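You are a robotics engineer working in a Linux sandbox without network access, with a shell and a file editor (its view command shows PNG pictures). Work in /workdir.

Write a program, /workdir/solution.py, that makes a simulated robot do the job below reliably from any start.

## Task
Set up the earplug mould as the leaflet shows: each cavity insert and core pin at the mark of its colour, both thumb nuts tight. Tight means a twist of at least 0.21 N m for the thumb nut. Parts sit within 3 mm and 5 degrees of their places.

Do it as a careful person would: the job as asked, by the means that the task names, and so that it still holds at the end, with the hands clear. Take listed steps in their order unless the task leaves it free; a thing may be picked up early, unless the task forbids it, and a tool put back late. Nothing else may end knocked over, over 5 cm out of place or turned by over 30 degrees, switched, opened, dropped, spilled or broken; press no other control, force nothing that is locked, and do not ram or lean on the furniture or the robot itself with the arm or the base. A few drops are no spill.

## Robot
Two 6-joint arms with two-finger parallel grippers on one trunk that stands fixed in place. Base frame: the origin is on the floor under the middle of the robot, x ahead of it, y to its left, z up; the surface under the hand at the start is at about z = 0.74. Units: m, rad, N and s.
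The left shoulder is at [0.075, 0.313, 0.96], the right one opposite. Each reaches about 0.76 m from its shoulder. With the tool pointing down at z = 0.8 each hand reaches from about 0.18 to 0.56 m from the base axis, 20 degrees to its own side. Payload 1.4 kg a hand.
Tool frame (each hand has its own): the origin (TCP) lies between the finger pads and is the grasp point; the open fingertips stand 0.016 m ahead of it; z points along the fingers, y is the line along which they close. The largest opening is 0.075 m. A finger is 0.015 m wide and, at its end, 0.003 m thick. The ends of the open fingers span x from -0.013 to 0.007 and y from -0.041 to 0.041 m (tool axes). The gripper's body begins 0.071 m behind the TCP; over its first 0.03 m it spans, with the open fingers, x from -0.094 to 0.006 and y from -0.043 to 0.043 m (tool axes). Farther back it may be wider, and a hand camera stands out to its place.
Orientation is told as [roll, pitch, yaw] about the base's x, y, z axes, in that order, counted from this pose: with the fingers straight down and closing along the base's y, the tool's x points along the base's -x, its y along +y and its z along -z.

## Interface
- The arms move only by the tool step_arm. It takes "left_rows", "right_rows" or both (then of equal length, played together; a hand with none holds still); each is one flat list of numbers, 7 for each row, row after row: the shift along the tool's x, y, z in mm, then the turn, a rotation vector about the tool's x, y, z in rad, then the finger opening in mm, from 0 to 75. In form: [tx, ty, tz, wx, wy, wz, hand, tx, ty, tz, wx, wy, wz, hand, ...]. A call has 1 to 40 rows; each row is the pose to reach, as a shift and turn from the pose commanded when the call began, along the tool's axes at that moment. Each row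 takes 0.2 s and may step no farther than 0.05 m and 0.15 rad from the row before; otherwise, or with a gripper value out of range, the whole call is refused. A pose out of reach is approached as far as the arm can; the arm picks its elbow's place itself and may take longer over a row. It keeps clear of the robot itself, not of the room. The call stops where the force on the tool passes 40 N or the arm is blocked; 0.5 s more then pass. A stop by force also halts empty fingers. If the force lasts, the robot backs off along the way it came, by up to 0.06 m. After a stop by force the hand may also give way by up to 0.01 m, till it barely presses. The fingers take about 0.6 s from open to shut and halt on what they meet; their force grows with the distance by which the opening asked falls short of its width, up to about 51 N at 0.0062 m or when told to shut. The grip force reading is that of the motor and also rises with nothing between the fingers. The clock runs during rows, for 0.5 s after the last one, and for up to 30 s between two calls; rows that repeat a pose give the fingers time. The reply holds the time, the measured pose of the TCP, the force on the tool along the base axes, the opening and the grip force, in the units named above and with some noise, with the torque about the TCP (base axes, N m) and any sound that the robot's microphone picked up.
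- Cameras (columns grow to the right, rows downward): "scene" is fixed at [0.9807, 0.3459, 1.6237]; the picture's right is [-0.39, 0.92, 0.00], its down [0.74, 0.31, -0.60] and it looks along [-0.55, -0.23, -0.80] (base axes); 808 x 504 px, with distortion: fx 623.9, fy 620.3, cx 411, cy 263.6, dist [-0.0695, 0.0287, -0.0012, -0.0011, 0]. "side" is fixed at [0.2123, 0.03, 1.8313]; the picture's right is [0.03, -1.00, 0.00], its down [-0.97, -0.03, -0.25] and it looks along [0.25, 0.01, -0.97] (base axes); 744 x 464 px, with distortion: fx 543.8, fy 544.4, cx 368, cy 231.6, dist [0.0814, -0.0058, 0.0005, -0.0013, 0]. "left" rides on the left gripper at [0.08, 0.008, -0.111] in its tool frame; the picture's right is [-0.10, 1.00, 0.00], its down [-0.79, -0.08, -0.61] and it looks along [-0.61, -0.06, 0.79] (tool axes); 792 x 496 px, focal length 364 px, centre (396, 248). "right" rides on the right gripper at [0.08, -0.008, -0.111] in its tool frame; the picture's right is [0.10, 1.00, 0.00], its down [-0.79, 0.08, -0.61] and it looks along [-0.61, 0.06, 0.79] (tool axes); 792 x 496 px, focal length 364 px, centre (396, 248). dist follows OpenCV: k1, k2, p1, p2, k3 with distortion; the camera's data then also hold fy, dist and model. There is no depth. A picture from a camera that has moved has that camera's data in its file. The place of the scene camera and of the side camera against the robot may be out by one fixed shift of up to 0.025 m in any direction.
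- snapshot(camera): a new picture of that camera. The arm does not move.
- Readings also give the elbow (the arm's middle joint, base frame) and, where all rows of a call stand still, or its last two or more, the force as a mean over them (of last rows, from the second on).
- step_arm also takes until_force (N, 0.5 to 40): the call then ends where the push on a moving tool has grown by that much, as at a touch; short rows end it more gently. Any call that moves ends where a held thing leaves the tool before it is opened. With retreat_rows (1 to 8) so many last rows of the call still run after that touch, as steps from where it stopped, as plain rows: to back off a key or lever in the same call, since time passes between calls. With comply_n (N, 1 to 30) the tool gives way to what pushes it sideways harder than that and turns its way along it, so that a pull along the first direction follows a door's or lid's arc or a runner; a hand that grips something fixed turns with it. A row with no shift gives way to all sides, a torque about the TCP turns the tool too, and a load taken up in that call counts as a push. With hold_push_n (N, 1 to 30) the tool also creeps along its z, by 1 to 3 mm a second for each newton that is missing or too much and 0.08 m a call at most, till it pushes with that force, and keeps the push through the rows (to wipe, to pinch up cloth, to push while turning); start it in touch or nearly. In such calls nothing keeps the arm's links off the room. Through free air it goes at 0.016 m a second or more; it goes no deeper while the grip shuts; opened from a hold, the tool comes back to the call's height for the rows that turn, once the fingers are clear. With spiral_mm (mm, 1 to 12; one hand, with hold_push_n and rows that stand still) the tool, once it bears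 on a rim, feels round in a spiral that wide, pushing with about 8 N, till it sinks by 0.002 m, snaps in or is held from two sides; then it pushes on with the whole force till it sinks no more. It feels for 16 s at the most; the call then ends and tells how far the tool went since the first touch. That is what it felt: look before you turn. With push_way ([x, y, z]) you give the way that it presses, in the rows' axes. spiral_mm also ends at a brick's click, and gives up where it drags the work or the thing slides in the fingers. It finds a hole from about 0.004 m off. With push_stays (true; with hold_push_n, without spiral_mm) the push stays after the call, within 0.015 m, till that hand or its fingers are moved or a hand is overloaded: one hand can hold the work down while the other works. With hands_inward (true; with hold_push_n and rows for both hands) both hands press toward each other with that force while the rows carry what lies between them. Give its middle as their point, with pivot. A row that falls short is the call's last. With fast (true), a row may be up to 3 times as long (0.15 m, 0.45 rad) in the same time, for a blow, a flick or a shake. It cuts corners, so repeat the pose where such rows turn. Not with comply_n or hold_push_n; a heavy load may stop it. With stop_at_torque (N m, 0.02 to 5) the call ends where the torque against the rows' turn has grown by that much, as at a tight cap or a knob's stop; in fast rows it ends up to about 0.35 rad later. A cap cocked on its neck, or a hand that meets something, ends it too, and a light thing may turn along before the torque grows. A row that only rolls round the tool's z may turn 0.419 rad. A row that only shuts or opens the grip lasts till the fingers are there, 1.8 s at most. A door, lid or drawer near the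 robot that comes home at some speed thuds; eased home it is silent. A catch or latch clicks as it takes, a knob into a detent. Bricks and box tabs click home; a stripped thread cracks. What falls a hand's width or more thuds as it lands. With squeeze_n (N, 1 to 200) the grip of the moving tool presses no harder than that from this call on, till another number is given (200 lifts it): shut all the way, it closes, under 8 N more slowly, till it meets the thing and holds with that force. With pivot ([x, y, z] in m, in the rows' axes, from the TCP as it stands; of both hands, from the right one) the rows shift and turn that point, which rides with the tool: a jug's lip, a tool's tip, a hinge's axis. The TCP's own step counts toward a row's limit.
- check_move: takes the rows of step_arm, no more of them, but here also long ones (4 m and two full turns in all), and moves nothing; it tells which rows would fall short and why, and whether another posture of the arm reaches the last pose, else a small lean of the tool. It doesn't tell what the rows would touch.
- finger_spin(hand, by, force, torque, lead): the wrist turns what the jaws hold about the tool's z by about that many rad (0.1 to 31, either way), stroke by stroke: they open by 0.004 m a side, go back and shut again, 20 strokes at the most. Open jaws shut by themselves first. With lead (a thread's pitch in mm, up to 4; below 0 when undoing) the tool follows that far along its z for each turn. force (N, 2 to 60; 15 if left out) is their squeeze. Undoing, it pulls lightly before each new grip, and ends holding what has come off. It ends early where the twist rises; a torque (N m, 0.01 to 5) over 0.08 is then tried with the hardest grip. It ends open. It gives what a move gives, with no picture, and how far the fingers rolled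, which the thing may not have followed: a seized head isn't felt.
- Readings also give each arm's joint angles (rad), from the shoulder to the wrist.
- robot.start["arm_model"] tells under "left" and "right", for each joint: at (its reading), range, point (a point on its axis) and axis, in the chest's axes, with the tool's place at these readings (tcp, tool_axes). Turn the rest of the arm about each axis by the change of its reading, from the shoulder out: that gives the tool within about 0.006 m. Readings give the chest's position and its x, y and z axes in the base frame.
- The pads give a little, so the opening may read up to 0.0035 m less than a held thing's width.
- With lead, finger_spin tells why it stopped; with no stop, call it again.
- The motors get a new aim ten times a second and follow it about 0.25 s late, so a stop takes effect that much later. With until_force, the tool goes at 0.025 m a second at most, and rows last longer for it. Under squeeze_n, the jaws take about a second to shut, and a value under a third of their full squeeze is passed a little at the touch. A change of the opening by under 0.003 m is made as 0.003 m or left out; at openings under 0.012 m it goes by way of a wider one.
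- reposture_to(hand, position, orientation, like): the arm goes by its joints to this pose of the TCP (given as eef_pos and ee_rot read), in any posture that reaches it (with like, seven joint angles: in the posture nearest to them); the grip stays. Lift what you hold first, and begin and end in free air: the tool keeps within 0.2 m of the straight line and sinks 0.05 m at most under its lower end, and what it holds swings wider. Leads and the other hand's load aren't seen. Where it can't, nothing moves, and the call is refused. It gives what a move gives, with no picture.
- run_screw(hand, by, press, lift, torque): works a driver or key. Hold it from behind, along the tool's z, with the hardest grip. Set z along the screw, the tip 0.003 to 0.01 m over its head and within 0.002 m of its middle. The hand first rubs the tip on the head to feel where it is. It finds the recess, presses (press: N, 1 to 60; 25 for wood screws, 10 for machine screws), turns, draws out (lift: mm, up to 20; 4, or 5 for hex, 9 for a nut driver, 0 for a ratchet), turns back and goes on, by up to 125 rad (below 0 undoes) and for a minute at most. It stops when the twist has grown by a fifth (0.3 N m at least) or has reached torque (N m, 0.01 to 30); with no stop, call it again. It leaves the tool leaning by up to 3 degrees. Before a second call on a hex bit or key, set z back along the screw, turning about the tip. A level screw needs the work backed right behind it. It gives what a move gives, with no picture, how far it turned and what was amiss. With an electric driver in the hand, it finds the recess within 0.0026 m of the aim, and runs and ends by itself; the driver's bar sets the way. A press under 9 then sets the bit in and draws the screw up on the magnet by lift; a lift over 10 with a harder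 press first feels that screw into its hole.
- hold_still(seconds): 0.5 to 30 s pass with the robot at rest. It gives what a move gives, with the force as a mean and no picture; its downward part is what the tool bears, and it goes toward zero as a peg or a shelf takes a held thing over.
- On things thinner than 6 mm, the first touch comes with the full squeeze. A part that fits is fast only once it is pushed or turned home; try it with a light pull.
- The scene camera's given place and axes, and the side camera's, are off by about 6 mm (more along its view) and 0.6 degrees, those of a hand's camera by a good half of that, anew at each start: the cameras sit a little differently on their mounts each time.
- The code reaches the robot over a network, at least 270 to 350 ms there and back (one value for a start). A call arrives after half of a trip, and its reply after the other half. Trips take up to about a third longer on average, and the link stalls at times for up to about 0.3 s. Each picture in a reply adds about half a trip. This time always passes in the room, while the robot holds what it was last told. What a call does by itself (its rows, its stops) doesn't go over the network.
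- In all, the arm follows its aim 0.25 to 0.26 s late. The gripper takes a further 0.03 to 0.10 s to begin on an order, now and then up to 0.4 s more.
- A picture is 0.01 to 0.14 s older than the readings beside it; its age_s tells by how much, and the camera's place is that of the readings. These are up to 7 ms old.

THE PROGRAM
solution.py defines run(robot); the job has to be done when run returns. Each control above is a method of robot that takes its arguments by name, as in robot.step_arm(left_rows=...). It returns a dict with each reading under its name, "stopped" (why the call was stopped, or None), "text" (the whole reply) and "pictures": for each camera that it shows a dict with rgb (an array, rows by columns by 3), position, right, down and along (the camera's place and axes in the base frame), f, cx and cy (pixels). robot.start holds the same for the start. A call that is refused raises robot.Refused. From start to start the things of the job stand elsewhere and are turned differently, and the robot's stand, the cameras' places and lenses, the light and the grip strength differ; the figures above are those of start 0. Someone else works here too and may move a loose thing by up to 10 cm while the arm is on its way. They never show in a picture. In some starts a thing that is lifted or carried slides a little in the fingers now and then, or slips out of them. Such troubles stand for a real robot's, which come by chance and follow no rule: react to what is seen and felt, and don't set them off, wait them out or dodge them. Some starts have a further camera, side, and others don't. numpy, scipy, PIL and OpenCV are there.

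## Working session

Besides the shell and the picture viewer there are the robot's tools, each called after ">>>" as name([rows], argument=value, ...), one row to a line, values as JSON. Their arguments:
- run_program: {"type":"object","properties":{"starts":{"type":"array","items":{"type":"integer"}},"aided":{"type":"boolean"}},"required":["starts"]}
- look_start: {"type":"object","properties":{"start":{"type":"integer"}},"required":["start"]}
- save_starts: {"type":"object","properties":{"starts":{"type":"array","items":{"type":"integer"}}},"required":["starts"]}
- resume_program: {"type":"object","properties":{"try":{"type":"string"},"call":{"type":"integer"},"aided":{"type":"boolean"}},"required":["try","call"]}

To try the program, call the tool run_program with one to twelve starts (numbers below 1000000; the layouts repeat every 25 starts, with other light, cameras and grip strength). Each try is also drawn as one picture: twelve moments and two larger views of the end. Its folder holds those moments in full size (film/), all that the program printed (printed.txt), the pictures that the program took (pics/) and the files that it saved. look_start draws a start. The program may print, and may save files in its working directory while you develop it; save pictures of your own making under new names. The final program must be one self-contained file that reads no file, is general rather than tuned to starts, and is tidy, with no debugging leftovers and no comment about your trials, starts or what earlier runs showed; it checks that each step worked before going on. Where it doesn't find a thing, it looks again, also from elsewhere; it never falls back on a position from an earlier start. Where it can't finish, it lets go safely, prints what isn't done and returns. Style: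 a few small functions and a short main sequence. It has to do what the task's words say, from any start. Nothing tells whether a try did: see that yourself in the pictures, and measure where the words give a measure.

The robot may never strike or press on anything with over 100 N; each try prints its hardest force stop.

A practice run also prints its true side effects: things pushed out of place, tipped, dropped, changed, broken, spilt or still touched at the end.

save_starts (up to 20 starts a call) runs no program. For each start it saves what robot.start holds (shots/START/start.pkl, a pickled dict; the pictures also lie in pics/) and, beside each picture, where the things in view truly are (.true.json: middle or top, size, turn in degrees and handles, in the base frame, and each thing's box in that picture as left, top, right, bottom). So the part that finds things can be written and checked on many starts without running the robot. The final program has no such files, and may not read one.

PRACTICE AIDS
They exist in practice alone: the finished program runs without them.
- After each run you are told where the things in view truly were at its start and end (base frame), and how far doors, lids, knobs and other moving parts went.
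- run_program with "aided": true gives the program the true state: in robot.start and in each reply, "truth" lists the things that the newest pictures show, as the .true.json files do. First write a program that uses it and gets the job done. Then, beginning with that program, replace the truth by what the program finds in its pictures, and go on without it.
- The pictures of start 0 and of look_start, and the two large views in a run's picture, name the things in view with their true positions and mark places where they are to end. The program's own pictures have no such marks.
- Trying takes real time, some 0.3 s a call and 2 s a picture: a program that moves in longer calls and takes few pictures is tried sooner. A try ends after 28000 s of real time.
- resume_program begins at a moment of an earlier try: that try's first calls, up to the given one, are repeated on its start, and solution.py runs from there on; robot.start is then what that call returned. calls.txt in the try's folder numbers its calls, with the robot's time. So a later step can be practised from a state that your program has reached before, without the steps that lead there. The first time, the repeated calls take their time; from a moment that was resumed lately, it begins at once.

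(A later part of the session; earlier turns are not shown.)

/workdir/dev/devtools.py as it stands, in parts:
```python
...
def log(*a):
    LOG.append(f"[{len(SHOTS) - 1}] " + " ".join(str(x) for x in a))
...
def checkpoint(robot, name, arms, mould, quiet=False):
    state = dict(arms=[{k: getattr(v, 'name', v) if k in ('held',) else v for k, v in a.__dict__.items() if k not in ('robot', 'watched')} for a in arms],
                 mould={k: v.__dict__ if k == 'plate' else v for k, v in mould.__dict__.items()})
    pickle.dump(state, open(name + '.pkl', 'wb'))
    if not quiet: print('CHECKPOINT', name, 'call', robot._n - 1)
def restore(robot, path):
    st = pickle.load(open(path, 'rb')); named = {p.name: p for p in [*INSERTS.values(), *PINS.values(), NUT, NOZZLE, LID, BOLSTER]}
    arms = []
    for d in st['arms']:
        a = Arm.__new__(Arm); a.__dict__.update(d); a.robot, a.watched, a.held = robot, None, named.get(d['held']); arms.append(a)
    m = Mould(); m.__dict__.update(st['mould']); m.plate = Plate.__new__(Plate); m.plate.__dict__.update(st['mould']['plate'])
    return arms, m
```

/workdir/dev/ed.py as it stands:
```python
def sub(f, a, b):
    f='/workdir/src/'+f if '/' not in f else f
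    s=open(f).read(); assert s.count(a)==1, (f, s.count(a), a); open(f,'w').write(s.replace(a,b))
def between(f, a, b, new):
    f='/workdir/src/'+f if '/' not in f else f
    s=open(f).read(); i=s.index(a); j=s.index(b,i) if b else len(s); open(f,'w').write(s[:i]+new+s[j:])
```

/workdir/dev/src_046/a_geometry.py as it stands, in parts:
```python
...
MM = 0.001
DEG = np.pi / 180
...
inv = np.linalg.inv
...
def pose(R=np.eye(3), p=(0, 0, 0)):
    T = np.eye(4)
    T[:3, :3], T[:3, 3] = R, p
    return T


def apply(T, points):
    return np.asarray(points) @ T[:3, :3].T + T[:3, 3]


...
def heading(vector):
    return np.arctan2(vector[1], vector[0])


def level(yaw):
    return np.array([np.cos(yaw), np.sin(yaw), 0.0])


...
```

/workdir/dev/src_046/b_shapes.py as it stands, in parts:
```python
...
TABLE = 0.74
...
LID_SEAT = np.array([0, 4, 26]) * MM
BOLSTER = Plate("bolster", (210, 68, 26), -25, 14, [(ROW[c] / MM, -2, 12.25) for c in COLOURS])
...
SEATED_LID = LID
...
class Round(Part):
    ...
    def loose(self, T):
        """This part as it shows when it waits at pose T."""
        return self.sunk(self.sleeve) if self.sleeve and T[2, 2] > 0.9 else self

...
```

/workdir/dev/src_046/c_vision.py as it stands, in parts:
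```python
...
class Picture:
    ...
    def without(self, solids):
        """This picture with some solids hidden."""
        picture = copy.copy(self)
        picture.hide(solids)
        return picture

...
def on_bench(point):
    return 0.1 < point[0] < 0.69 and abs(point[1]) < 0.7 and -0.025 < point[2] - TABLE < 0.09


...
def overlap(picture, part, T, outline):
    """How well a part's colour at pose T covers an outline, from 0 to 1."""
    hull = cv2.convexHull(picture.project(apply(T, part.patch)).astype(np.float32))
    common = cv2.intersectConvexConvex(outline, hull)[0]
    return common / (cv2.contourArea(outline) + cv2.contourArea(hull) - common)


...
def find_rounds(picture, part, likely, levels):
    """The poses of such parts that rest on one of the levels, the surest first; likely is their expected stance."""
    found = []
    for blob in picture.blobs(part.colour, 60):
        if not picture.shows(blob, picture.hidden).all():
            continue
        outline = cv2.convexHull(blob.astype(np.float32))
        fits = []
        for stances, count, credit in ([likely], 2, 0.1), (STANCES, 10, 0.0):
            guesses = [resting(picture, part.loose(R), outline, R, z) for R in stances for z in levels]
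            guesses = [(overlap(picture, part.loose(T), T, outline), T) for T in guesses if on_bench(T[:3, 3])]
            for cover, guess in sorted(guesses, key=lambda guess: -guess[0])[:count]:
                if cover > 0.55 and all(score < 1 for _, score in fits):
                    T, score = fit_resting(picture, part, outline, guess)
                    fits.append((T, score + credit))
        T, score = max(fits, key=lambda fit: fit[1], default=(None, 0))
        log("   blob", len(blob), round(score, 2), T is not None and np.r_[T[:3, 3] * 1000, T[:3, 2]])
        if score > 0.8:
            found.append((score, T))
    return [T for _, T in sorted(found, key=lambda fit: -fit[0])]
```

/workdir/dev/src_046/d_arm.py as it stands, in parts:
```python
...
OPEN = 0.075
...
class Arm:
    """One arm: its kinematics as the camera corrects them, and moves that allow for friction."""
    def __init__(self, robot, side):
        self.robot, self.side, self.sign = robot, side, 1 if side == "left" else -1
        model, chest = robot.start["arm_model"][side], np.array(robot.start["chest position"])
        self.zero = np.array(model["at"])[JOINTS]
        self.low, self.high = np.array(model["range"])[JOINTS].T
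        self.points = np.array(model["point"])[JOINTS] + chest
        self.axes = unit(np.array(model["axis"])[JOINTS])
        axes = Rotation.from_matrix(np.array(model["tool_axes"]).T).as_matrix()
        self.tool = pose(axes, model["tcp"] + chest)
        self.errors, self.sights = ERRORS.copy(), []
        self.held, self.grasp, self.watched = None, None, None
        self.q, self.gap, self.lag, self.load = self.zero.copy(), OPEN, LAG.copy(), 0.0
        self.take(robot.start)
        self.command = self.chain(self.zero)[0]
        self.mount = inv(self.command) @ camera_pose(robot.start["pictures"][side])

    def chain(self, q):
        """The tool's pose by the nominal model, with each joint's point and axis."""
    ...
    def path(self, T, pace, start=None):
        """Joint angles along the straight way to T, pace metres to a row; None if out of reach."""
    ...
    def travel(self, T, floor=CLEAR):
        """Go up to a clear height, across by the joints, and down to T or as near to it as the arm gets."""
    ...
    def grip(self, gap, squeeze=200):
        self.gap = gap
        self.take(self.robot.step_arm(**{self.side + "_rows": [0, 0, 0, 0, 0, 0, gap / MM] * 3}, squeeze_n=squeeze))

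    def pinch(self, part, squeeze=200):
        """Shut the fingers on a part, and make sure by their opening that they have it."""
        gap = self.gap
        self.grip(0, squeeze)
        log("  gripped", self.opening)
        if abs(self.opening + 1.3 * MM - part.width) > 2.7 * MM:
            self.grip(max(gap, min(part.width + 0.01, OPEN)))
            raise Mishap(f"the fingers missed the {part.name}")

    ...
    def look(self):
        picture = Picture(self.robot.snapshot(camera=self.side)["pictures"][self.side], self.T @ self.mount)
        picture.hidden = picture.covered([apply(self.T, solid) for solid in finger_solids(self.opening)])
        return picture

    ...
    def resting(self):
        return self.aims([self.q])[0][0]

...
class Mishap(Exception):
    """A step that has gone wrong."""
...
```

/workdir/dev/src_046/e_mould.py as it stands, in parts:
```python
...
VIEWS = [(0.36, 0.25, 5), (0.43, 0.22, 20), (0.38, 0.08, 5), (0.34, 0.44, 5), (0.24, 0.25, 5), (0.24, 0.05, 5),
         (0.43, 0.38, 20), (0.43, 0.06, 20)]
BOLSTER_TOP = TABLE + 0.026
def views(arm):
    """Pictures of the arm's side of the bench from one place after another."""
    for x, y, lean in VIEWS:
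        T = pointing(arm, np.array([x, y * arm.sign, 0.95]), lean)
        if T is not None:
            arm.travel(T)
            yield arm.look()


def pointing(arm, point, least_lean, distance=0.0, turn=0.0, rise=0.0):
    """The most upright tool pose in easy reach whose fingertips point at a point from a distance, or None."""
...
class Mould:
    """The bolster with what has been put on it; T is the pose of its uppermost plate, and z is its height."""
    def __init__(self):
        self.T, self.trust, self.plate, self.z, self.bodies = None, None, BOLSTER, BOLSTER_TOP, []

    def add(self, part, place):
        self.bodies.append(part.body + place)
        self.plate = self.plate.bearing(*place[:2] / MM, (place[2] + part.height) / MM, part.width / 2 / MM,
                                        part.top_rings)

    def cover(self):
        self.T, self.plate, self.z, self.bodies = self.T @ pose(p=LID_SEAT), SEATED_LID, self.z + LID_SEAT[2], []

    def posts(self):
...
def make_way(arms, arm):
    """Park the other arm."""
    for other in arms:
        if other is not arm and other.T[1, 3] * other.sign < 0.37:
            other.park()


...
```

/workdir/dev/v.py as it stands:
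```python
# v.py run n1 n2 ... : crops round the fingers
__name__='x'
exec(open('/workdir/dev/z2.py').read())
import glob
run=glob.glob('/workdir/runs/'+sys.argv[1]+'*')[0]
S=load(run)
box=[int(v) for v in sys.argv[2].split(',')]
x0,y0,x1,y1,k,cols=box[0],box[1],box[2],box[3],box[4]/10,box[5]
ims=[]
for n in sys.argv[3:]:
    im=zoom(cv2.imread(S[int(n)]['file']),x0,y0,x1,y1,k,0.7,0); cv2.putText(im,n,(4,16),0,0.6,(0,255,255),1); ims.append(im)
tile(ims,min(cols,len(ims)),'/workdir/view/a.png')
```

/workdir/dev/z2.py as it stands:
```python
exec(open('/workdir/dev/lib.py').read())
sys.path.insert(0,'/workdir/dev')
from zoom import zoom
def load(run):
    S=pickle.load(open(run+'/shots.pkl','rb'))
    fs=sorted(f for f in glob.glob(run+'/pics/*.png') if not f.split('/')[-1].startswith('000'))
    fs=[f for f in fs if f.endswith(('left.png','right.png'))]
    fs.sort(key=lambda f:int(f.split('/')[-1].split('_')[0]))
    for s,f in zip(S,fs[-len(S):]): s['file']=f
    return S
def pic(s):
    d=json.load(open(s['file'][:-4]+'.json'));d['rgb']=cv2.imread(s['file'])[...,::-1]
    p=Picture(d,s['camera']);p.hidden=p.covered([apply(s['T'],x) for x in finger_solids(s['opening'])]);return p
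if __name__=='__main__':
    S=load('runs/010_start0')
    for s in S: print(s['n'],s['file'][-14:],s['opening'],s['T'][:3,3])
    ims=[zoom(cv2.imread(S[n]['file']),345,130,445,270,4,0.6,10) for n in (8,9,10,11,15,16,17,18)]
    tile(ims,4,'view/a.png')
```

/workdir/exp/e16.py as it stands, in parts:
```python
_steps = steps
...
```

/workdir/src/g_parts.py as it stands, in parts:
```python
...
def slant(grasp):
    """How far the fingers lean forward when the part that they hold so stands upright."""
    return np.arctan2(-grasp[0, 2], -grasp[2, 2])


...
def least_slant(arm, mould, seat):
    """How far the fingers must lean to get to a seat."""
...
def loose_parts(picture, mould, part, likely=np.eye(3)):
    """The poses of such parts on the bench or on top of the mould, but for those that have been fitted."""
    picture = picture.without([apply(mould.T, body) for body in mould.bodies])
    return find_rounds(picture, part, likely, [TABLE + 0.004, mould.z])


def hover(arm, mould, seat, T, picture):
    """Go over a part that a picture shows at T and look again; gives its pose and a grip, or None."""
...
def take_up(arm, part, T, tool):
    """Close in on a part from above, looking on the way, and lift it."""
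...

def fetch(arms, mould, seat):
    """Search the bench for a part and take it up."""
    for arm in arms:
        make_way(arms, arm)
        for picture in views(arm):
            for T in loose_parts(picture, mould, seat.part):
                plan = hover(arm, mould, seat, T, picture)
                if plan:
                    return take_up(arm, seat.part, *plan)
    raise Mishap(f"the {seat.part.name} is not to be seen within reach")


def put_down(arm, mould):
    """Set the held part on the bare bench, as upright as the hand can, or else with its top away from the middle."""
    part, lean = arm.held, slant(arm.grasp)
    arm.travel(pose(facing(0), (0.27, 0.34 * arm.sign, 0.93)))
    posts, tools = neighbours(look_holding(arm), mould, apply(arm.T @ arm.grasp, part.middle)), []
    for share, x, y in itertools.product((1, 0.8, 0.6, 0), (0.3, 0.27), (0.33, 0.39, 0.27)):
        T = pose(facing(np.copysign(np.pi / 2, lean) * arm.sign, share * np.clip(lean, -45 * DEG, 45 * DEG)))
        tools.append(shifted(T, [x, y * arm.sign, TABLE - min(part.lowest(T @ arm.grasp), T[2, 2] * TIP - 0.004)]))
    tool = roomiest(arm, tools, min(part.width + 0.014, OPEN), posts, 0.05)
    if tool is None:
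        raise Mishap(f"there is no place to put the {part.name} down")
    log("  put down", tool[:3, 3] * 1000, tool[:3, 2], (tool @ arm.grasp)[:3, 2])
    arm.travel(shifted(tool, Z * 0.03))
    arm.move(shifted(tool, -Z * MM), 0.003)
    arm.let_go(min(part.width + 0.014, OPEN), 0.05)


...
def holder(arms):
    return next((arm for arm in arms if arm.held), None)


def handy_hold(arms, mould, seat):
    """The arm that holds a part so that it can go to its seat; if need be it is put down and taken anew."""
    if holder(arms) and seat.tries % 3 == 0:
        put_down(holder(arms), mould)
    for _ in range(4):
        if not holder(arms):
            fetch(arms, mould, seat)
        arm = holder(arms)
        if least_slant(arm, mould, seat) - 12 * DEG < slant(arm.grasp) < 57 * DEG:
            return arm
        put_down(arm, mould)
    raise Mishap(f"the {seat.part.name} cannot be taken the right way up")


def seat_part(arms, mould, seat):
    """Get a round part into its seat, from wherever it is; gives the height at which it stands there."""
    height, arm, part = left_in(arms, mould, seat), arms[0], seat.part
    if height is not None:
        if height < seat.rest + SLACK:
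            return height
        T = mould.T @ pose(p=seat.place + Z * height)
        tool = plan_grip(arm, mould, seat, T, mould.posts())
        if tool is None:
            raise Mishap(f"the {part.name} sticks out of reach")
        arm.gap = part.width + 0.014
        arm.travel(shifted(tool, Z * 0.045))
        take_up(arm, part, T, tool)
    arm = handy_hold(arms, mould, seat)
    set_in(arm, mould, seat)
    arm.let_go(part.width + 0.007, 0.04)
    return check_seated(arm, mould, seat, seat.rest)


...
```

```bash
cd /workdir; cat > /tmp/e.py <<'EOF'
exec(open('/workdir/dev/ed.py').read())
sub('d_arm.py','abs(self.opening + 1.3 * MM - part.width) > 2.7 * MM','not -4 * MM < self.opening - part.width < MM')
sub('d_arm.py','self.held, self.grasp, self.watched = None, None, None','self.held, self.grasp, self.watched, self.stray = None, None, None, np.zeros(3)')
sub('e_mould.py','''    """Pictures of the arm's side of the bench from one place after another."""
    for x, y, lean in VIEWS:
        T = pointing(arm, np.array([x, y * arm.sign, 0.95]), lean)
        if T is not None:
            arm.travel(T)
            yield arm.look()
''','''    """Pictures of the arm's side of the bench from one place after another; a new search takes new places."""
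    for x, y, lean in VIEWS:
        T = pointing(arm, np.array([x, y * arm.sign, 0.95]) + arm.stray, lean)
        if T is not None:
            arm.travel(T)
            yield arm.look()
    arm.stray = 0.035 * level(heading(arm.stray) + 2.4) - 0.02 * Z
''')
sub('e_mould.py','''        self.T, self.trust, self.plate, self.z, self.bodies = None, None, BOLSTER, BOLSTER_TOP, []
''','''        self.T, self.trust, self.plate, self.z, self.fitted = None, None, BOLSTER, BOLSTER_TOP, []
''')
sub('e_mould.py','self.bodies.append(part.body + place)','self.fitted.append((part, place))')
sub('e_mould.py','''        self.T, self.plate, self.z, self.bodies = self.T @ pose(p=LID_SEAT), SEATED_LID, self.z + LID_SEAT[2], []
''','''        self.T, self.plate, self.z = self.T @ pose(p=LID_SEAT), SEATED_LID, self.z + LID_SEAT[2]

    def lies_under(self, point):
        return np.all(np.abs(apply(inv(self.T), point)[:2]) < (0.12, 0.05))
''')
sub('g_parts.py','''    picture = picture.without([apply(mould.T, body) for body in mould.bodies])
    return find_rounds(picture, part, likely, [TABLE + 0.004, mould.z])
''','''    picture = picture.without([apply(mould.T, part.body + place) for other, place in mould.fitted if other is part])
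    return find_rounds(picture, part, likely, [(TABLE + 0.004, on_bench), (mould.z, mould.lies_under)])
''')
sub('c_vision.py','''    """The poses of such parts that rest on one of the levels, the surest first; likely is their expected stance."""
''','''    """The poses of such parts, the surest first; likely is their expected stance.

    They rest on one of the levels, each given by its height and a test of its extent.
    """
''')
sub('c_vision.py','''            guesses = [resting(picture, part.loose(R), outline, R, z) for R in stances for z in levels]
            guesses = [(overlap(picture, part.loose(T), T, outline), T) for T in guesses if on_bench(T[:3, 3])]
''','''            guesses = [(resting(picture, part.loose(R), outline, R, z), spans) for R in stances for z, spans in levels]
            guesses = [(overlap(picture, part.loose(T), T, outline), T) for T, spans in guesses if spans(T[:3, 3])]
''')
sub('g_parts.py','''def fetch(arms, mould, seat):
    """Search the bench for a part and take it up."""
    for arm in arms:
        make_way(arms, arm)
        for picture in views(arm):
''','''def fetch(arms, mould, seat, first_sight=()):
    """Search the bench for a part and take it up."""
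    for arm in arms:
        make_way(arms, arm)
        for picture in itertools.chain(first_sight if arm is arms[0] else (), views(arm)):
''')
between('g_parts.py','def handy_hold(','def seat_part(','''def handy_hold(arms, mould, seat):
    """The arm that holds a part so that it can go to its seat; if need be it is put down and taken anew."""
    if not holder(arms):
        fetch(arms, mould, seat)
    elif seat.tries % 3 == 0:
        take_anew(arms, mould, seat)
    for _ in range(4):
        arm = holder(arms)
        if least_slant(arm, mould, seat) - 12 * DEG < slant(arm.grasp) < 57 * DEG:
            return arm
        take_anew(arms, mould, seat)
    raise Mishap(f"the {seat.part.name} cannot be taken the right way up")


''')
between('g_parts.py','def fetch(','def put_down(','''def take_seen(arm, mould, seat, picture):
    """Take up a part that a picture shows; False if it shows none within reach."""
    for T in loose_parts(picture, mould, seat.part):
        plan = hover(arm, mould, seat, T, picture)
        if plan:
            take_up(arm, seat.part, *plan)
            return True
    return False


def fetch(arms, mould, seat):
    """Search the bench for a part and take it up."""
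    for arm in arms:
        make_way(arms, arm)
        if any(take_seen(arm, mould, seat, picture) for picture in views(arm)):
            return
    raise Mishap(f"the {seat.part.name} is not to be seen within reach")


''')
sub('g_parts.py','''def handy_hold(''','''def take_anew(arms, mould, seat):
    arm = holder(arms)
    put_down(arm, mould)
    if not take_seen(arm, mould, seat, arm.look()):
        fetch(arms, mould, seat)


def handy_hold(''')
sub('/workdir/dev/devtools.py','''    m = Mould(); m.__dict__.update(st['mould']);''','''    for a in arms: a.__dict__.setdefault('stray', np.zeros(3))
    m = Mould(); m.__dict__.update(st['mould']); m.fitted = [(named[p], x) for p, x in m.fitted];''')
sub('/workdir/dev/devtools.py','''mould={k: v.__dict__ if k == 'plate' else v for''','''mould={k: v.__dict__ if k == 'plate' else [(p.name, x) for p, x in v] if k == 'fitted' else v for''')
EOF
python3 /tmp/e.py
cat > exp/rdrop.py <<'EOF'
exec(open('/workdir/exp/full.py').read())
import random
random.seed(0)
_follow2 = Arm.follow
STATE = dict(count={}, done=set(), plan=None)
def follow_drop(self, path, force=(0, 0, 0), free=True, **k):
    name = getattr(self.held, 'name', None)
    if STATE['plan'] is None:
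        r = random.Random(int(abs(self.robot.start['left_eef_pos'][0]) * 1e4) + SEED)
        STATE['plan'] = {n: r.uniform(0.6, 2.7) for n in NAMES}
        print(STATE['plan'])
    PLAN = STATE['plan']
    if name in PLAN and name not in STATE['done']:
        n = STATE['count'][name] = STATE['count'].get(name, -1) + 1
        if n == int(PLAN[name]):
            STATE['done'].add(name)
            cut = max(1, int(len(path) * (PLAN[name] % 1)))
            _follow2(self, path[:cut], force, False, rest=0)
            log("DROP", name, self.T[:3, 3] * 1000)
            self.grip(OPEN); self.grip(0)
            raise Mishap("dropped on purpose")
    return _follow2(self, path, force, free, **k)
Arm.follow = follow_drop
EOF
cat > dev/mkr.sh <<'EOF'
#!/bin/bash
# mkr.sh "NAMES" SEED [last step]
cd /workdir
{ cat exp/full.py; echo "NAMES, SEED = $1, $2"; sed 1d exp/rdrop.py | sed "s/print(STATE\['plan'\])/log(STATE['plan'])/"
if [ -n "$3" ]; then echo "_steps = steps"; echo "steps = lambda a, m: list(_steps(a, m))[:$3 + 1]"; fi; } > /tmp/drop_exp.py
dev/build.sh /tmp/drop_exp.py
EOF
chmod +x dev/mkr.sh; dev/mkr.sh "['green insert', 'blue insert', 'red insert', 'lid', 'thumb nut', 'blue pin', 'nozzle']" 1
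```

```text
(no output)
```

>>> run_program(starts=[58,59,60,61])

```text
start 58: the program ran to its end; ended at 1412 s after 700 calls; force stops 1, the hardest at 40 N; side effects: none; picture: runs/049_start58/film.png
truly, at the start (base frame, m): mould bolster middle [0.505, -0.093, 0.773], turned -16.0 degrees; cavity insert middle [0.457, 0.09, 0.758], turned -83.0 degrees; core pin middle [0.578, 0.088, 0.764], turned -83.0 degrees; cavity insert middle [0.446, 0.186, 0.758], turned -83.0 degrees; core pin middle [0.533, 0.083, 0.764], turned -83.0 degrees; cavity insert middle [0.463, 0.042, 0.758], turned -83.0 degrees; core pin middle [0.569, 0.167, 0.764], turned -83.0 degrees; cavity insert middle [0.452, 0.138, 0.758], turned -83.0 degrees; core pin middle [0.524, 0.162, 0.764], turned -83.0 degrees; mould lid plate middle [0.533, -0.355, 0.761], turned -91.0 degrees; filling nozzle middle [0.433, -0.354, 0.76], turned -91.0 degrees; thumb nut middle [0.433, -0.294, 0.752], turned -91.0 degrees; thumb nut middle [0.482, -0.516, 0.748], turned -114.0 degrees; plate tray middle [0.483, -0.354, 0.748], turned -91.0 degrees; insert tray middle [0.509, 0.12, 0.754], turned -83.0 degrees
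truly, at the end (base frame, m): mould bolster middle [0.333, -0.113, 0.773], turned 68.0 degrees; cavity insert middle [0.317, -0.159, 0.768], turned -106.0 degrees; core pin middle [0.578, 0.088, 0.764], turned -83.0 degrees; cavity insert middle [0.329, -0.129, 0.768], turned -152.0 degrees; core pin middle [0.533, 0.083, 0.764], turned -83.0 degrees; cavity insert middle [0.342, -0.099, 0.768], turned 147.0 degrees; core pin middle [0.569, 0.167, 0.764], turned -83.0 degrees; cavity insert middle [0.353, -0.069, 0.768], turned 176.0 degrees; core pin middle [0.524, 0.162, 0.764], turned -83.0 degrees; mould lid plate middle [0.273, -0.089, 0.745], turned 69.0 degrees; filling nozzle middle [0.433, -0.354, 0.76], turned -91.0 degrees; thumb nut middle [0.433, -0.294, 0.752], turned -91.0 degrees; thumb nut middle [0.482, -0.516, 0.748], turned -114.0 degrees; plate tray middle [0.483, -0.354, 0.748], turned -91.0 degrees; insert tray middle [0.509, 0.12, 0.754], turned -83.0 degrees
trouble: dropped on purpose
trouble: dropped on purpose
trouble: the left arm stopped in row 19 (left hand): the arm was blocked; the commanded pose is now the measured one
trouble: the fingers missed the blue insert
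trouble: the left arm stopped in row 18 (left hand): the arm was blocked; the commanded pose is now the measured one
trouble: dropped on purpose
trouble: dropped on purpose
trouble: the fingers missed the lid
trouble: the fingers missed the lid
trouble: the fingers missed the lid
trouble: the fingers missed the lid
trouble: the fingers missed the lid
not done: lid, first thumb nut, second thumb nut, green pin, blue pin, red pin, purple pin, nozzle

start 59: the program ran to its end; ended at 1927 s after 951 calls; force stops 1, the hardest at 40 N; side effects: none; picture: runs/049_start59/film.png
truly, at the start (base frame, m): mould bolster middle [0.488, 0.033, 0.773], turned 48.0 degrees; cavity insert middle [0.449, 0.243, 0.758], turned -92.0 degrees; core pin middle [0.569, 0.223, 0.764], turned -92.0 degrees; cavity insert middle [0.453, 0.339, 0.758], turned -92.0 degrees; core pin middle [0.524, 0.225, 0.764], turned -92.0 degrees; cavity insert middle [0.448, 0.195, 0.758], turned -92.0 degrees; core pin middle [0.571, 0.303, 0.764], turned -92.0 degrees; cavity insert middle [0.451, 0.291, 0.758], turned -92.0 degrees; core pin middle [0.526, 0.305, 0.764], turned -92.0 degrees; mould lid plate middle [0.558, -0.229, 0.761], turned -98.0 degrees; filling nozzle middle [0.459, -0.214, 0.76], turned -99.0 degrees; thumb nut middle [0.468, -0.155, 0.752], turned -99.0 degrees; thumb nut middle [0.439, -0.332, 0.75], turned 150.0 degrees; plate tray middle [0.509, -0.221, 0.748], turned -99.0 degrees; insert tray middle [0.505, 0.265, 0.754], turned -92.0 degrees
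truly, at the end (base frame, m): mould bolster middle [0.305, -0.063, 0.773], turned 88.0 degrees; cavity insert middle [0.305, -0.111, 0.768], turned -54.0 degrees; core pin middle [0.569, 0.223, 0.764], turned -92.0 degrees; cavity insert middle [0.307, -0.08, 0.768], turned -150.0 degrees; core pin middle [0.524, 0.225, 0.764], turned -92.0 degrees; cavity insert middle [0.309, -0.048, 0.768], turned -145.0 degrees; core pin middle [0.571, 0.303, 0.764], turned -92.0 degrees; cavity insert middle [0.31, -0.016, 0.768], turned -162.0 degrees; core pin middle [0.527, 0.305, 0.764], turned -92.0 degrees; mould lid plate middle [0.302, -0.064, 0.787], turned 88.0 degrees; filling nozzle middle [0.459, -0.214, 0.76], turned -99.0 degrees; thumb nut middle [0.309, 0.027, 0.81], turned -148.0 degrees; thumb nut middle [0.298, -0.151, 0.8], turned -174.0 degrees; insert tray middle [0.505, 0.265, 0.754], turned -92.0 degrees; plate tray middle [0.509, -0.221, 0.748], turned -99.0 degrees
trouble: dropped on purpose
trouble: dropped on purpose
trouble: dropped on purpose
trouble: dropped on purpose
trouble: dropped on purpose
thumb nut tight: the wrist reads 0.52 N m
trouble: the thumb nut is not down in its place
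trouble: the right arm fell short
trouble: the right arm stopped in row 3 (right hand): the force on the tool passed its limit at 40 N (the readings are from after the stop); the commanded pose is now the measured one
trouble: the thumb nut is not to be seen within reach
trouble: the thumb nut is not down in its place
trouble: the thumb nut is not down in its place
not done: second thumb nut, green pin, blue pin, red pin, purple pin, nozzle

start 60: the program ran to its end; ended at 1188 s after 579 calls; force stops 1, the hardest at 40 N; side effects: none; picture: runs/049_start60/film.png
truly, at the start (base frame, m): mould bolster middle [0.504, 0.021, 0.773], turned 151.0 degrees; cavity insert middle [0.46, 0.234, 0.758], turned -93.0 degrees; core pin middle [0.579, 0.211, 0.764], turned -93.0 degrees; cavity insert middle [0.466, 0.33, 0.758], turned -93.0 degrees; core pin middle [0.534, 0.214, 0.764], turned -93.0 degrees; cavity insert middle [0.457, 0.186, 0.758], turned -93.0 degrees; core pin middle [0.584, 0.291, 0.764], turned -93.0 degrees; cavity insert middle [0.463, 0.282, 0.758], turned -93.0 degrees; core pin middle [0.539, 0.293, 0.764], turned -93.0 degrees; mould lid plate middle [0.564, -0.215, 0.761], turned -95.0 degrees; filling nozzle middle [0.464, -0.207, 0.76], turned -95.0 degrees; thumb nut middle [0.469, -0.147, 0.752], turned -95.0 degrees; thumb nut middle [0.459, -0.267, 0.752], turned -95.0 degrees; plate tray middle [0.514, -0.211, 0.748], turned -95.0 degrees; insert tray middle [0.516, 0.255, 0.754], turned -93.0 degrees
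truly, at the end (base frame, m): mould bolster middle [0.323, -0.061, 0.773], turned -97.0 degrees; cavity insert middle [0.328, -0.014, 0.768], turned 4.0 degrees; core pin middle [0.579, 0.211, 0.764], turned -93.0 degrees; cavity insert middle [0.323, -0.046, 0.768], turned -136.0 degrees; core pin middle [0.534, 0.214, 0.764], turned -93.0 degrees; cavity insert middle [0.319, -0.077, 0.768], turned 151.0 degrees; core pin middle [0.584, 0.291, 0.764], turned -93.0 degrees; cavity insert middle [0.315, -0.109, 0.768], turned -169.0 degrees; core pin middle [0.539, 0.293, 0.764], turned -93.0 degrees; mould lid plate middle [0.402, -0.068, 0.752], turned -102.0 degrees; filling nozzle middle [0.464, -0.207, 0.76], turned -95.0 degrees; thumb nut middle [0.469, -0.147, 0.752], turned -95.0 degrees; thumb nut middle [0.459, -0.267, 0.752], turned -95.0 degrees; insert tray middle [0.516, 0.255, 0.754], turned -93.0 degrees; plate tray middle [0.514, -0.211, 0.748], turned -95.0 degrees
trouble: a pose is out of reach
trouble: dropped on purpose
trouble: dropped on purpose
trouble: dropped on purpose
trouble: dropped on purpose
trouble: the fingers missed the lid
trouble: the fingers missed the lid
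trouble: the lid is no longer where it was
trouble: the lid is no longer where it was
trouble: the lid is no longer where it was
not done: lid, first thumb nut, second thumb nut, green pin, blue pin, red pin, purple pin, nozzle

start 61: the program ran to its end; ended at 1060 s after 482 calls; force stops 0; side effects: none; picture: runs/049_start61/film.png
truly, at the start (base frame, m): mould bolster middle [0.56, 0.091, 0.773], turned -174.0 degrees; cavity insert middle [0.453, 0.268, 0.758], turned -91.0 degrees; core pin middle [0.572, 0.25, 0.764], turned -91.0 degrees; cavity insert middle [0.455, 0.364, 0.758], turned -91.0 degrees; core pin middle [0.527, 0.251, 0.764], turned -91.0 degrees; cavity insert middle [0.452, 0.221, 0.758], turned -91.0 degrees; core pin middle [0.574, 0.33, 0.764], turned -91.0 degrees; cavity insert middle [0.454, 0.316, 0.758], turned -91.0 degrees; core pin middle [0.529, 0.331, 0.764], turned -91.0 degrees; mould lid plate middle [0.55, -0.217, 0.761], turned -94.0 degrees; filling nozzle middle [0.45, -0.21, 0.76], turned -94.0 degrees; thumb nut middle [0.454, -0.15, 0.752], turned -94.0 degrees; thumb nut middle [0.421, -0.255, 0.752], turned -155.0 degrees; plate tray middle [0.5, -0.213, 0.748], turned -94.0 degrees; insert tray middle [0.508, 0.291, 0.754], turned -91.0 degrees
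truly, at the end (base frame, m): mould bolster middle [0.312, -0.046, 0.773], turned -90.0 degrees; cavity insert middle [0.311, 0.002, 0.768], turned -152.0 degrees; core pin middle [0.572, 0.25, 0.764], turned -91.0 degrees; cavity insert middle [0.311, -0.031, 0.768], turned 179.0 degrees; core pin middle [0.527, 0.251, 0.764], turned -91.0 degrees; cavity insert middle [0.17, 0.285, 0.754], turned -82.0 degrees; core pin middle [0.574, 0.33, 0.764], turned -91.0 degrees; cavity insert middle [0.454, 0.316, 0.758], turned -91.0 degrees; core pin middle [0.529, 0.331, 0.764], turned -91.0 degrees; mould lid plate middle [0.55, -0.217, 0.761], turned -94.0 degrees; filling nozzle middle [0.45, -0.21, 0.76], turned -94.0 degrees; thumb nut middle [0.454, -0.15, 0.752], turned -94.0 degrees; thumb nut middle [0.421, -0.255, 0.752], turned -155.0 degrees; insert tray middle [0.508, 0.291, 0.754], turned -91.0 degrees; plate tray middle [0.5, -0.213, 0.748], turned -94.0 degrees
trouble: dropped on purpose
trouble: dropped on purpose
trouble: dropped on purpose
trouble: the left arm stopped in row 13 (left hand): the held thing left the tool; the commanded pose is now the measured one
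trouble: the red insert is not to be seen within reach
trouble: the red insert is not to be seen within reach
trouble: the red insert is not to be seen within reach
trouble: the red insert is not to be seen within reach
not done: red insert, purple insert, lid, first thumb nut, second thumb nut, green pin, blue pin, red pin, purple pin, nozzle
```

```bash
cd /workdir; for r in 049_start58 049_start60; do echo == $r; awk '/STEP fit_lid/{f=1} f' runs/$r/log.txt | grep -v "learn\|track\|loose" | cut -c1-130 | head -32; done
```

```text
== 049_start58
[168] STEP fit_lid lid call 509
[170] lid [ 528.75 -351.24  764.8 ] -89.87777022794768 [0. 0. 1.] [0. 0. 0.]
[171]   near lid [ 526.31 -353.02  764.01] [-0.01  0.01  1.  ] 1.0
[172]   near lid [ 526.57 -353.09  764.63] [-0.01  0.01  1.  ] 1.0
[172]   gripped 0.056
[173]    held [ 0.21  0.34 -0.14  0.06  0.05  0.02] 1.0
[174]    held [-0.01  0.    0.06 -0.02  0.01  0.02] 0.89
[175]    held [ 0.02 -0.02  0.03  0.   -0.02 -0.01] 0.8
[175] DROP lid [268.65 -84.67 842.25]
[175] TROUBLE dropped on purpose
[175] STOP lost its load 0.0 [ 0.27 -0.08  0.84] []
[178]  seated [-0.96  0.5 ]
[184] lid [267.58 -87.92 747.43] 68.84465417966098 [ 0. -0.  1.] [0. 0. 0.]
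[185]   near lid [266.55 -86.82 750.04] [ 0. -0.  1.] 1.0
[186]   near lid [266.85 -86.49 749.75] [ 0. -0.  1.] 0.99
[186]   gripped 0.0
[186] TROUBLE the fingers missed the lid
[189]  seated [3.31 0.26]
[195] lid [267.61 -87.53 747.03] 68.81440190141977 [ 0. -0.  1.] [0. 0. 0.]
[196]   near lid [266.85 -87.45 749.92] [ 0. -0.  1.] 1.0
[197]   near lid [266.41 -86.42 749.29] [ 0. -0.  1.] 1.0
[197]   gripped 0.0
[197] TROUBLE the fingers missed the lid
[200]  seated [0.8  0.11]
[206] lid [267.11 -87.58 746.97] 68.83373502270508 [ 0. -0.  1.] [0. 0. 0.]
[207]   near lid [265.81 -86.72 749.89] [ 0. -0.  1.] 1.0
[208]   near lid [266.41 -86.92 749.22] [ 0. -0.  1.] 1.0
[208]   gripped 0.0
[208] TROUBLE the fingers missed the lid
[211]  seated [9.61 0.18]
[213] lid [265.2  -86.05 744.96] 68.61291995216206 [-0.   -0.01  1.  ] [0. 0. 0.]
[214]   near lid [266.13 -86.59 750.17] [-0. -0.  1.] 1.0
== 049_start60
[123] STEP fit_lid lid call 410
[125] lid [ 549.76 -217.48  764.68] -94.85556489560547 [-0.    0.01  1.  ] [  0.   0. 180.]
[126]   near lid [ 551.93 -214.93  765.83] [-0.    0.01  1.  ] 1.0
[127]   near lid [ 551.82 -215.41  766.  ] [-0.01  0.01  1.  ] 1.0
[127]   gripped 0.056
[128]    held [-0.14  1.13  0.25 -0.09  0.01 -0.05] 0.99
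[129]    held [-0.07  0.03  0.17 -0.1  -0.07  0.01] 0.87
[130]    held [-0.03  0.02  0.12 -0.12 -0.07  0.02] 0.77
[130] DROP lid [383.02 -66.16 849.65]
[130] TROUBLE dropped on purpose
[130] STOP lost its load 0.0 [ 0.38 -0.06  0.85] []
[133]  seated [-0.26  0.52]
[135] lid [379.05 -68.15 751.57] -97.97072884933407 [-0.22  0.04  0.98] [  0.   0. 180.]
[136]   near lid [378.33 -66.71 756.32] [-0.22  0.03  0.97] 0.94
[137]   near lid [377.49 -65.92 755.64] [-0.22  0.03  0.97] 0.9
[137]   gripped 0.0
[137] TROUBLE the fingers missed the lid
[140]  seated [4.93 0.25]
[142] lid [378.51 -68.27 751.11] -99.145682532605 [-0.21  0.04  0.98] [  0.   0. 180.]
[143]   near lid [378.52 -67.54 756.67] [-0.22  0.04  0.97] 0.94
[144]   near lid [377.73 -66.58 755.66] [-0.22  0.04  0.97] 0.96
[144]   gripped 0.0175
[144] TROUBLE the fingers missed the lid
[147]  seated [0.55 0.97]
[153] lid [386.46 -71.63 752.44] -102.20911689055889 [-0.22  0.06  0.97] [  0.   0. 180.]
[154] TROUBLE the lid is no longer where it was
[157]  seated [0.03 0.38]
[164] lid [387.65 -70.39 756.49] -102.30974766114491 [-0.24  0.05  0.97] [  0.   0. 180.]
[165] TROUBLE the lid is no longer where it was
[168]  seated [0.53 1.26]
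[175] lid [387.25 -70.31 756.62] -102.40737251751942 [-0.24  0.05  0.97] [  0.   0. 180.]
[176] TROUBLE the lid is no longer where it was
```

```bash
cd /workdir; python3 dev/v.py 049_start58 0,0,792,496,7,3 184 185 186; cp view/a.png /tmp/a1.png; python3 dev/v.py 049_start60 0,0,792,496,7,3 136 137 154;  python3 -c "
import cv2,numpy as np
cv2.imwrite('/workdir/view/a.png',np.vstack([cv2.imread('/tmp/a1.png'),cv2.imread('/workdir/view/a.png')]))"
```

```text
(no output)
```

View /workdir/view/a.png

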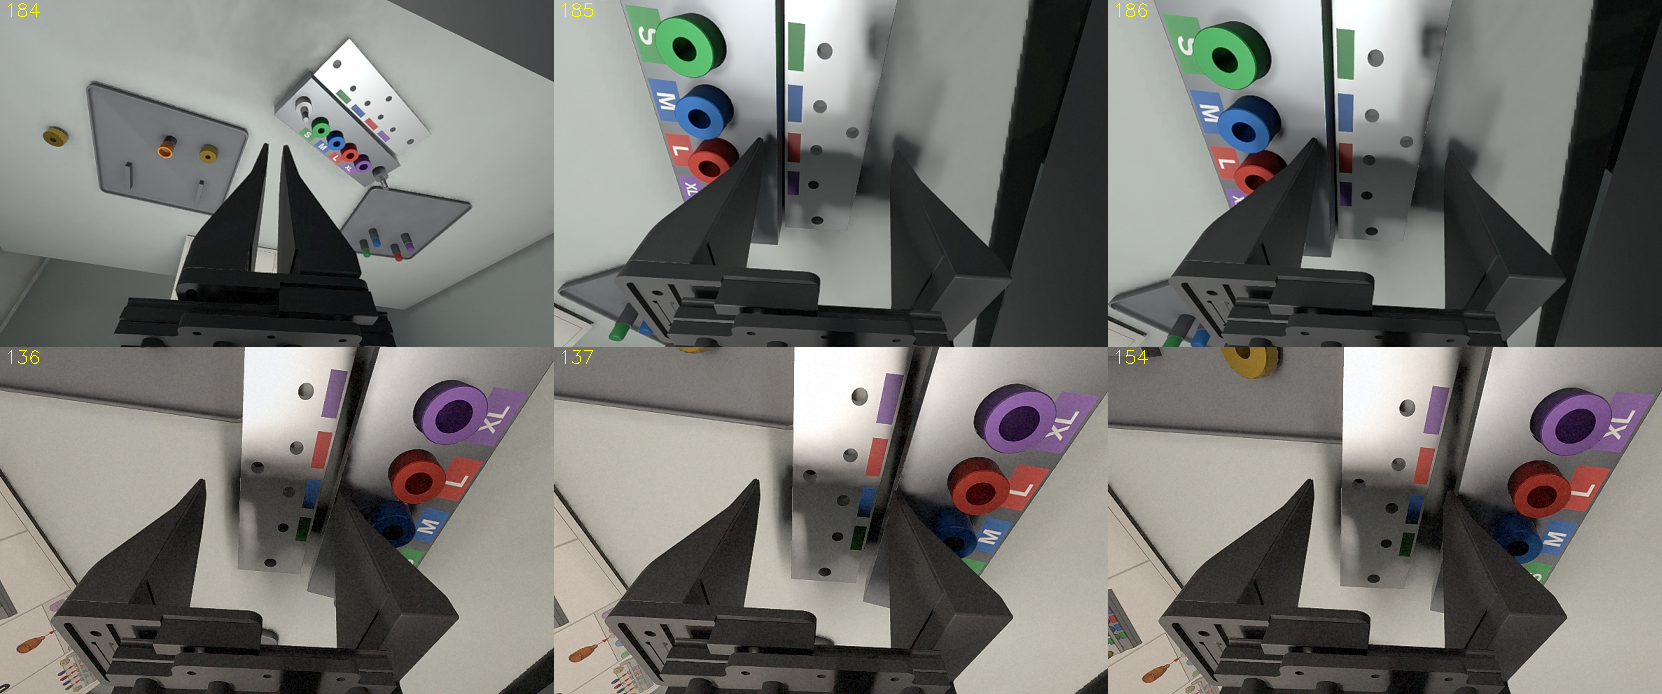

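```bash
cd /workdir; awk '/STEP fit_nut/{f++} f==2' runs/049_start59/log.txt | grep -v "learn\|track\|loose\|0 False\|seek\|trim\|held" | cut -c1-140 | head -60; echo; awk '/STEP fit_part red insert/{f++} f==1' runs/049_start61/log.txt | grep -v "learn\|track\|loose\|0 False\|seek\|trim\|held" | cut -c1-140 | head -40
```

```text
[144] STEP fit_nut thumb nut call 599
[145]    blob 876 0.9 [ 357.95 -100.8   750.06   -0.24   -0.46    0.86]
[145]   plan thumb nut [ 357.95 -100.8   750.06] [-0.24 -0.46  0.86] clear -5.4 turn 3 slant -13 [ 0.07  0.34 -0.94]
[146]    blob 2017 0.89 [358.91 -96.75 744.5   -0.31  -0.46   0.83]
[147]   near thumb nut [362.11 -90.73 736.96] [-0.31 -0.46  0.83] 0.63
[148]   near thumb nut [361.04 -90.61 736.93] [-0.31 -0.46  0.83] 0.52
[149]   near thumb nut [360.92 -91.12 736.69] [-0.31 -0.46  0.83] 0.53
[149]   gripped 0.0272
[151]   put down [ 300.   -330.    769.43] [-0.   -0.27 -0.96] [ 0. -0.  1.]
[152]    blob 1989 0.98 [ 288.14 -345.61  741.63    0.      0.      1.  ]
[152]   plan thumb nut [ 288.14 -345.61  741.63] [0. 0. 1.] clear 69.1 turn 0 slant 0 [ 0.  0. -1.]
[153]    blob 1839 0.88 [ 285.81 -344.44  737.84    0.      0.      1.  ]
[154]   near thumb nut [ 286.68 -344.53  736.98] [-0.01  0.    1.  ] 0.78
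[155]   near thumb nut [ 286.92 -344.36  736.37] [-0.01  0.    1.  ] 0.7
[156]   near thumb nut [ 286.42 -344.12  736.15] [-0.01  0.    1.  ] 0.68
[156]   gripped 0.0269
[157]   place clear 0.013081976875934102 turn -19.995899840261423 view 167 slant 4.214895803047314
[159]   at [ 1.18  1.62 22.26]
[160]   at [ 0.93 -3.3   7.22]
[161]   at [1.43 0.47 3.51]
[162]   at [-0.71  1.34 -5.27]
[162]   touch -5.267529348488157
[162]    down -2.719549182695299 -4.8970397096805645
[162]    down -4.8970397096805645 -4.231940169997441
[163]   at [-0.43  0.69 -4.28]
[164]  seated [4.15 0.92]
[164] TROUBLE the thumb nut is not down in its place
[167]  seated [2.77 1.05]
[170]    blob 1115 0.87 [307.72  22.36 800.94  -0.02  -0.51   0.86]
[170]   plan thumb nut [307.72  22.36 800.94] [-0.02 -0.51  0.86] clear 9.8 turn 50 slant 0 [ 0.02  0.51 -0.86]
[171]    blob 2130 0.86 [307.21  34.26 791.65   0.01  -0.73   0.69]
[171]   plan thumb nut [307.21  34.26 791.65] [ 0.01 -0.73  0.69] clear 0.1 turn 31 slant -41 [-0.1   0.1  -0.99]
[172]    blob 2202 0.94 [306.06  28.28 796.09   0.06  -0.53   0.85]
[172]   plan thumb nut [306.06  28.28 796.09] [ 0.06 -0.53  0.85] clear 6.1 turn 50 slant -2 [-0.05  0.5  -0.86]
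[173]    blob 2153 0.88 [305.79  28.2  793.12   0.15  -0.62   0.77]
[174]   near thumb nut [305.48  29.75 791.9 ] [ 0.15 -0.62  0.77] 0.6
[175]   near thumb nut [305.84  28.76 792.04] [ 0.15 -0.62  0.77] 0.74
[176]   near thumb nut [306.2   28.49 791.32] [ 0.15 -0.62  0.77] 0.7
[176]   gripped 0.0262
[177]   place clear 0.012577760438012668 turn -49.98396058498266 view 262 slant -9.127594722551942
[178] STOP fell short 0.0262 [0.28 0.02 0.85] ["right hand out of reach, approached as far as the arm canrow 15 (row 15: the arm would meet 
[178] TROUBLE the right arm fell short
[179]   put down [ 300.   -390.    764.37] [ 0.   -0.59 -0.81] [ 0.01 -0.16  0.99]
[180]    blob 2526 0.8 [ 298.12 -405.07  736.77   -0.      0.14    0.99]
[184]    blob 161 0.0 [ 400.63 -645.83  756.98    0.83    0.53   -0.2 ]
[184]    blob 192 0.63 [ 430.97 -627.57  755.68    0.66   -0.67    0.34]
[185]    blob 1092 0.89 [ 294.94 -402.07  754.56   -0.4     0.33    0.86]
[185]   plan thumb nut [ 294.94 -402.07  754.56] [-0.4   0.33  0.86] clear 69.2 turn -47 slant -11 [ 0.34 -0.15 -0.93]
[186]    blob 2082 0.96 [ 297.99 -404.47  745.37   -0.48    0.43    0.77]
[187]   near thumb nut [ 301.38 -408.25  738.02] [-0.48  0.43  0.76] 0.64
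[188]   near thumb nut [ 300.36 -407.76  737.77] [-0.48  0.43  0.77] 0.57
[189]   near thumb nut [ 299.96 -407.38  737.17] [-0.48  0.43  0.77] 0.53
[189]   gripped 0.0234
[189] STOP stopped in row 3 (right hand): the force on the tool passed its limit at 40 N (the readings are from after the stop); the command
[189] TROUBLE the right arm stopped in row 3 (right hand): the force on the tool passed its limit at 40 N (the readings are from after the s
[189] STOP lost its load 0.0157 [ 0.3  -0.4   0.77] []
[192]  seated [5.64 0.51]
[197]    blob 1029 0.89 [ 310.46 -411.82  758.     -0.      0.     -1.  ]
[197]   plan thumb nut [ 310.46 -411.82  758.  ] [-0.  0. -1.] clear 7.5 turn -70 slant 145 [ 0.04  0.57 -0.82]
[198]    blob 1737 0.91 [ 307.9  -412.53  743.08    0.      0.      1.  ]

[68] STEP fit_part red insert call 226
[69]    blob 747 1.1 [459.19 231.79 741.38   0.     0.     1.  ]
[69]    blob 280 0.0 [604.13 347.24 750.03  -0.71  -0.01   0.7 ]
[69]   plan red insert [459.19 231.79 741.38] [0. 0. 1.] clear 46.8 turn 0 slant 10 [ 0.17 -0.03 -0.98]
[70]    blob 2813 0.93 [458.24 229.2  742.21   0.     0.     1.  ]
[70]    blob 814 0.0 [617.41 361.43 747.96  -0.76  -0.46   0.45]
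[71]   near red insert [458.72 228.66 742.49] [ 0. -0.  1.] 0.86
[72]   near red insert [458.33 228.55 742.29] [-0.   -0.01  1.  ] 0.81
[73]   near red insert [458.4  228.48 742.23] [-0.   -0.01  1.  ] 0.91
[73]   gripped 0.0224
[74]   place clear 0.004854677129912499 turn -19.94051318914947 view 176 slant 10.600980615796027
[75] DROP red insert [320.54 -79.1  862.77]
[75] TROUBLE dropped on purpose
[75] STOP lost its load 0.0 [ 0.32 -0.08  0.86] []
[78]  seated [10.13  0.8 ]
[79]    blob 266 0.0 [602.28 345.9  751.64  -0.66  -0.25   0.7 ]
[80]    blob 438 0.0 [605.65 348.1  747.73  -0.63  -0.27   0.73]
[81]    blob 1130 0.82 [324.44 -75.78 772.04   0.11  -0.93   0.34]
[81]   plan red insert [324.44 -75.78 772.04] [ 0.11 -0.93  0.34] clear -3.2 turn -29 slant 115 [ 0.1  -0.7  -0.71]
[82]    blob 4666 0.78 [319.67 -83.95 769.87   0.11  -0.88   0.46]
[83]    blob 272 0.0 [605.11 349.47 749.5   -0.8   -0.06   0.59]
[84]    blob 714 0.83 [328.14 -82.69 758.56   0.1   -0.91   0.4 ]
[84]   plan red insert [328.14 -82.69 758.56] [ 0.1  -0.91  0.4 ] clear -5.7 turn -28 slant 71 [ 0.03 -0.08 -1.  ]
[85]    blob 2190 0.0 [291.57 -69.08 745.16   0.25   0.29   0.92]
[85]    blob 3878 0.98 [319.   -84.55 770.81   0.11  -0.89   0.43]
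[86]   near red insert [319.55 -85.25 771.26] [ 0.11 -0.89  0.43] 0.86
[87]   near red insert [318.54 -85.4  770.75] [ 0.11 -0.89  0.43] 0.76
[88]   near red insert [318.46 -85.32 770.73] [ 0.11 -0.9   0.43] 0.89
[88]   gripped 0.0224
[90]   put down [300.   330.   773.37] [ 0.    0.71 -0.71] [0.   0.43 0.9 ]
[90] STOP lost its load 0.0 [0.28 0.32 0.88] []
[93]  seated [9.67 0.35]
[94]    blob 278 0.0 [603.05 347.61 752.11  -0.65  -0.19   0.73]
[95]    blob 443 0.0 [604.31 350.96 749.38  -0.64  -0.32   0.7 ]
[97]    blob 283 0.0 [602.83 346.99 750.46  -0.77   0.03   0.64]
[98]    blob 203 0.0 [608.03 347.49 750.6   -0.81  -0.06   0.58]
[100]    blob 337 0.0 [605.34 338.42 750.4   -0.72   0.11   0.69]
[102]    blob 222 0.0 [576.82 338.05 752.12  -0.47  -0.79   0.4 ]
[103]    blob 229 0.0 [584.29 344.83 752.82  -0.39  -0.83   0.39]
[107]    blob 535 0.0 [289.18 -58.85 746.01  -0.37  -0.15   0.91]
```

```bash
cd /workdir; python3 dev/v.py 049_start59 250,60,550,330,13,4 146 149 152 156 160 164 172 186
```

```text
(no output)
```

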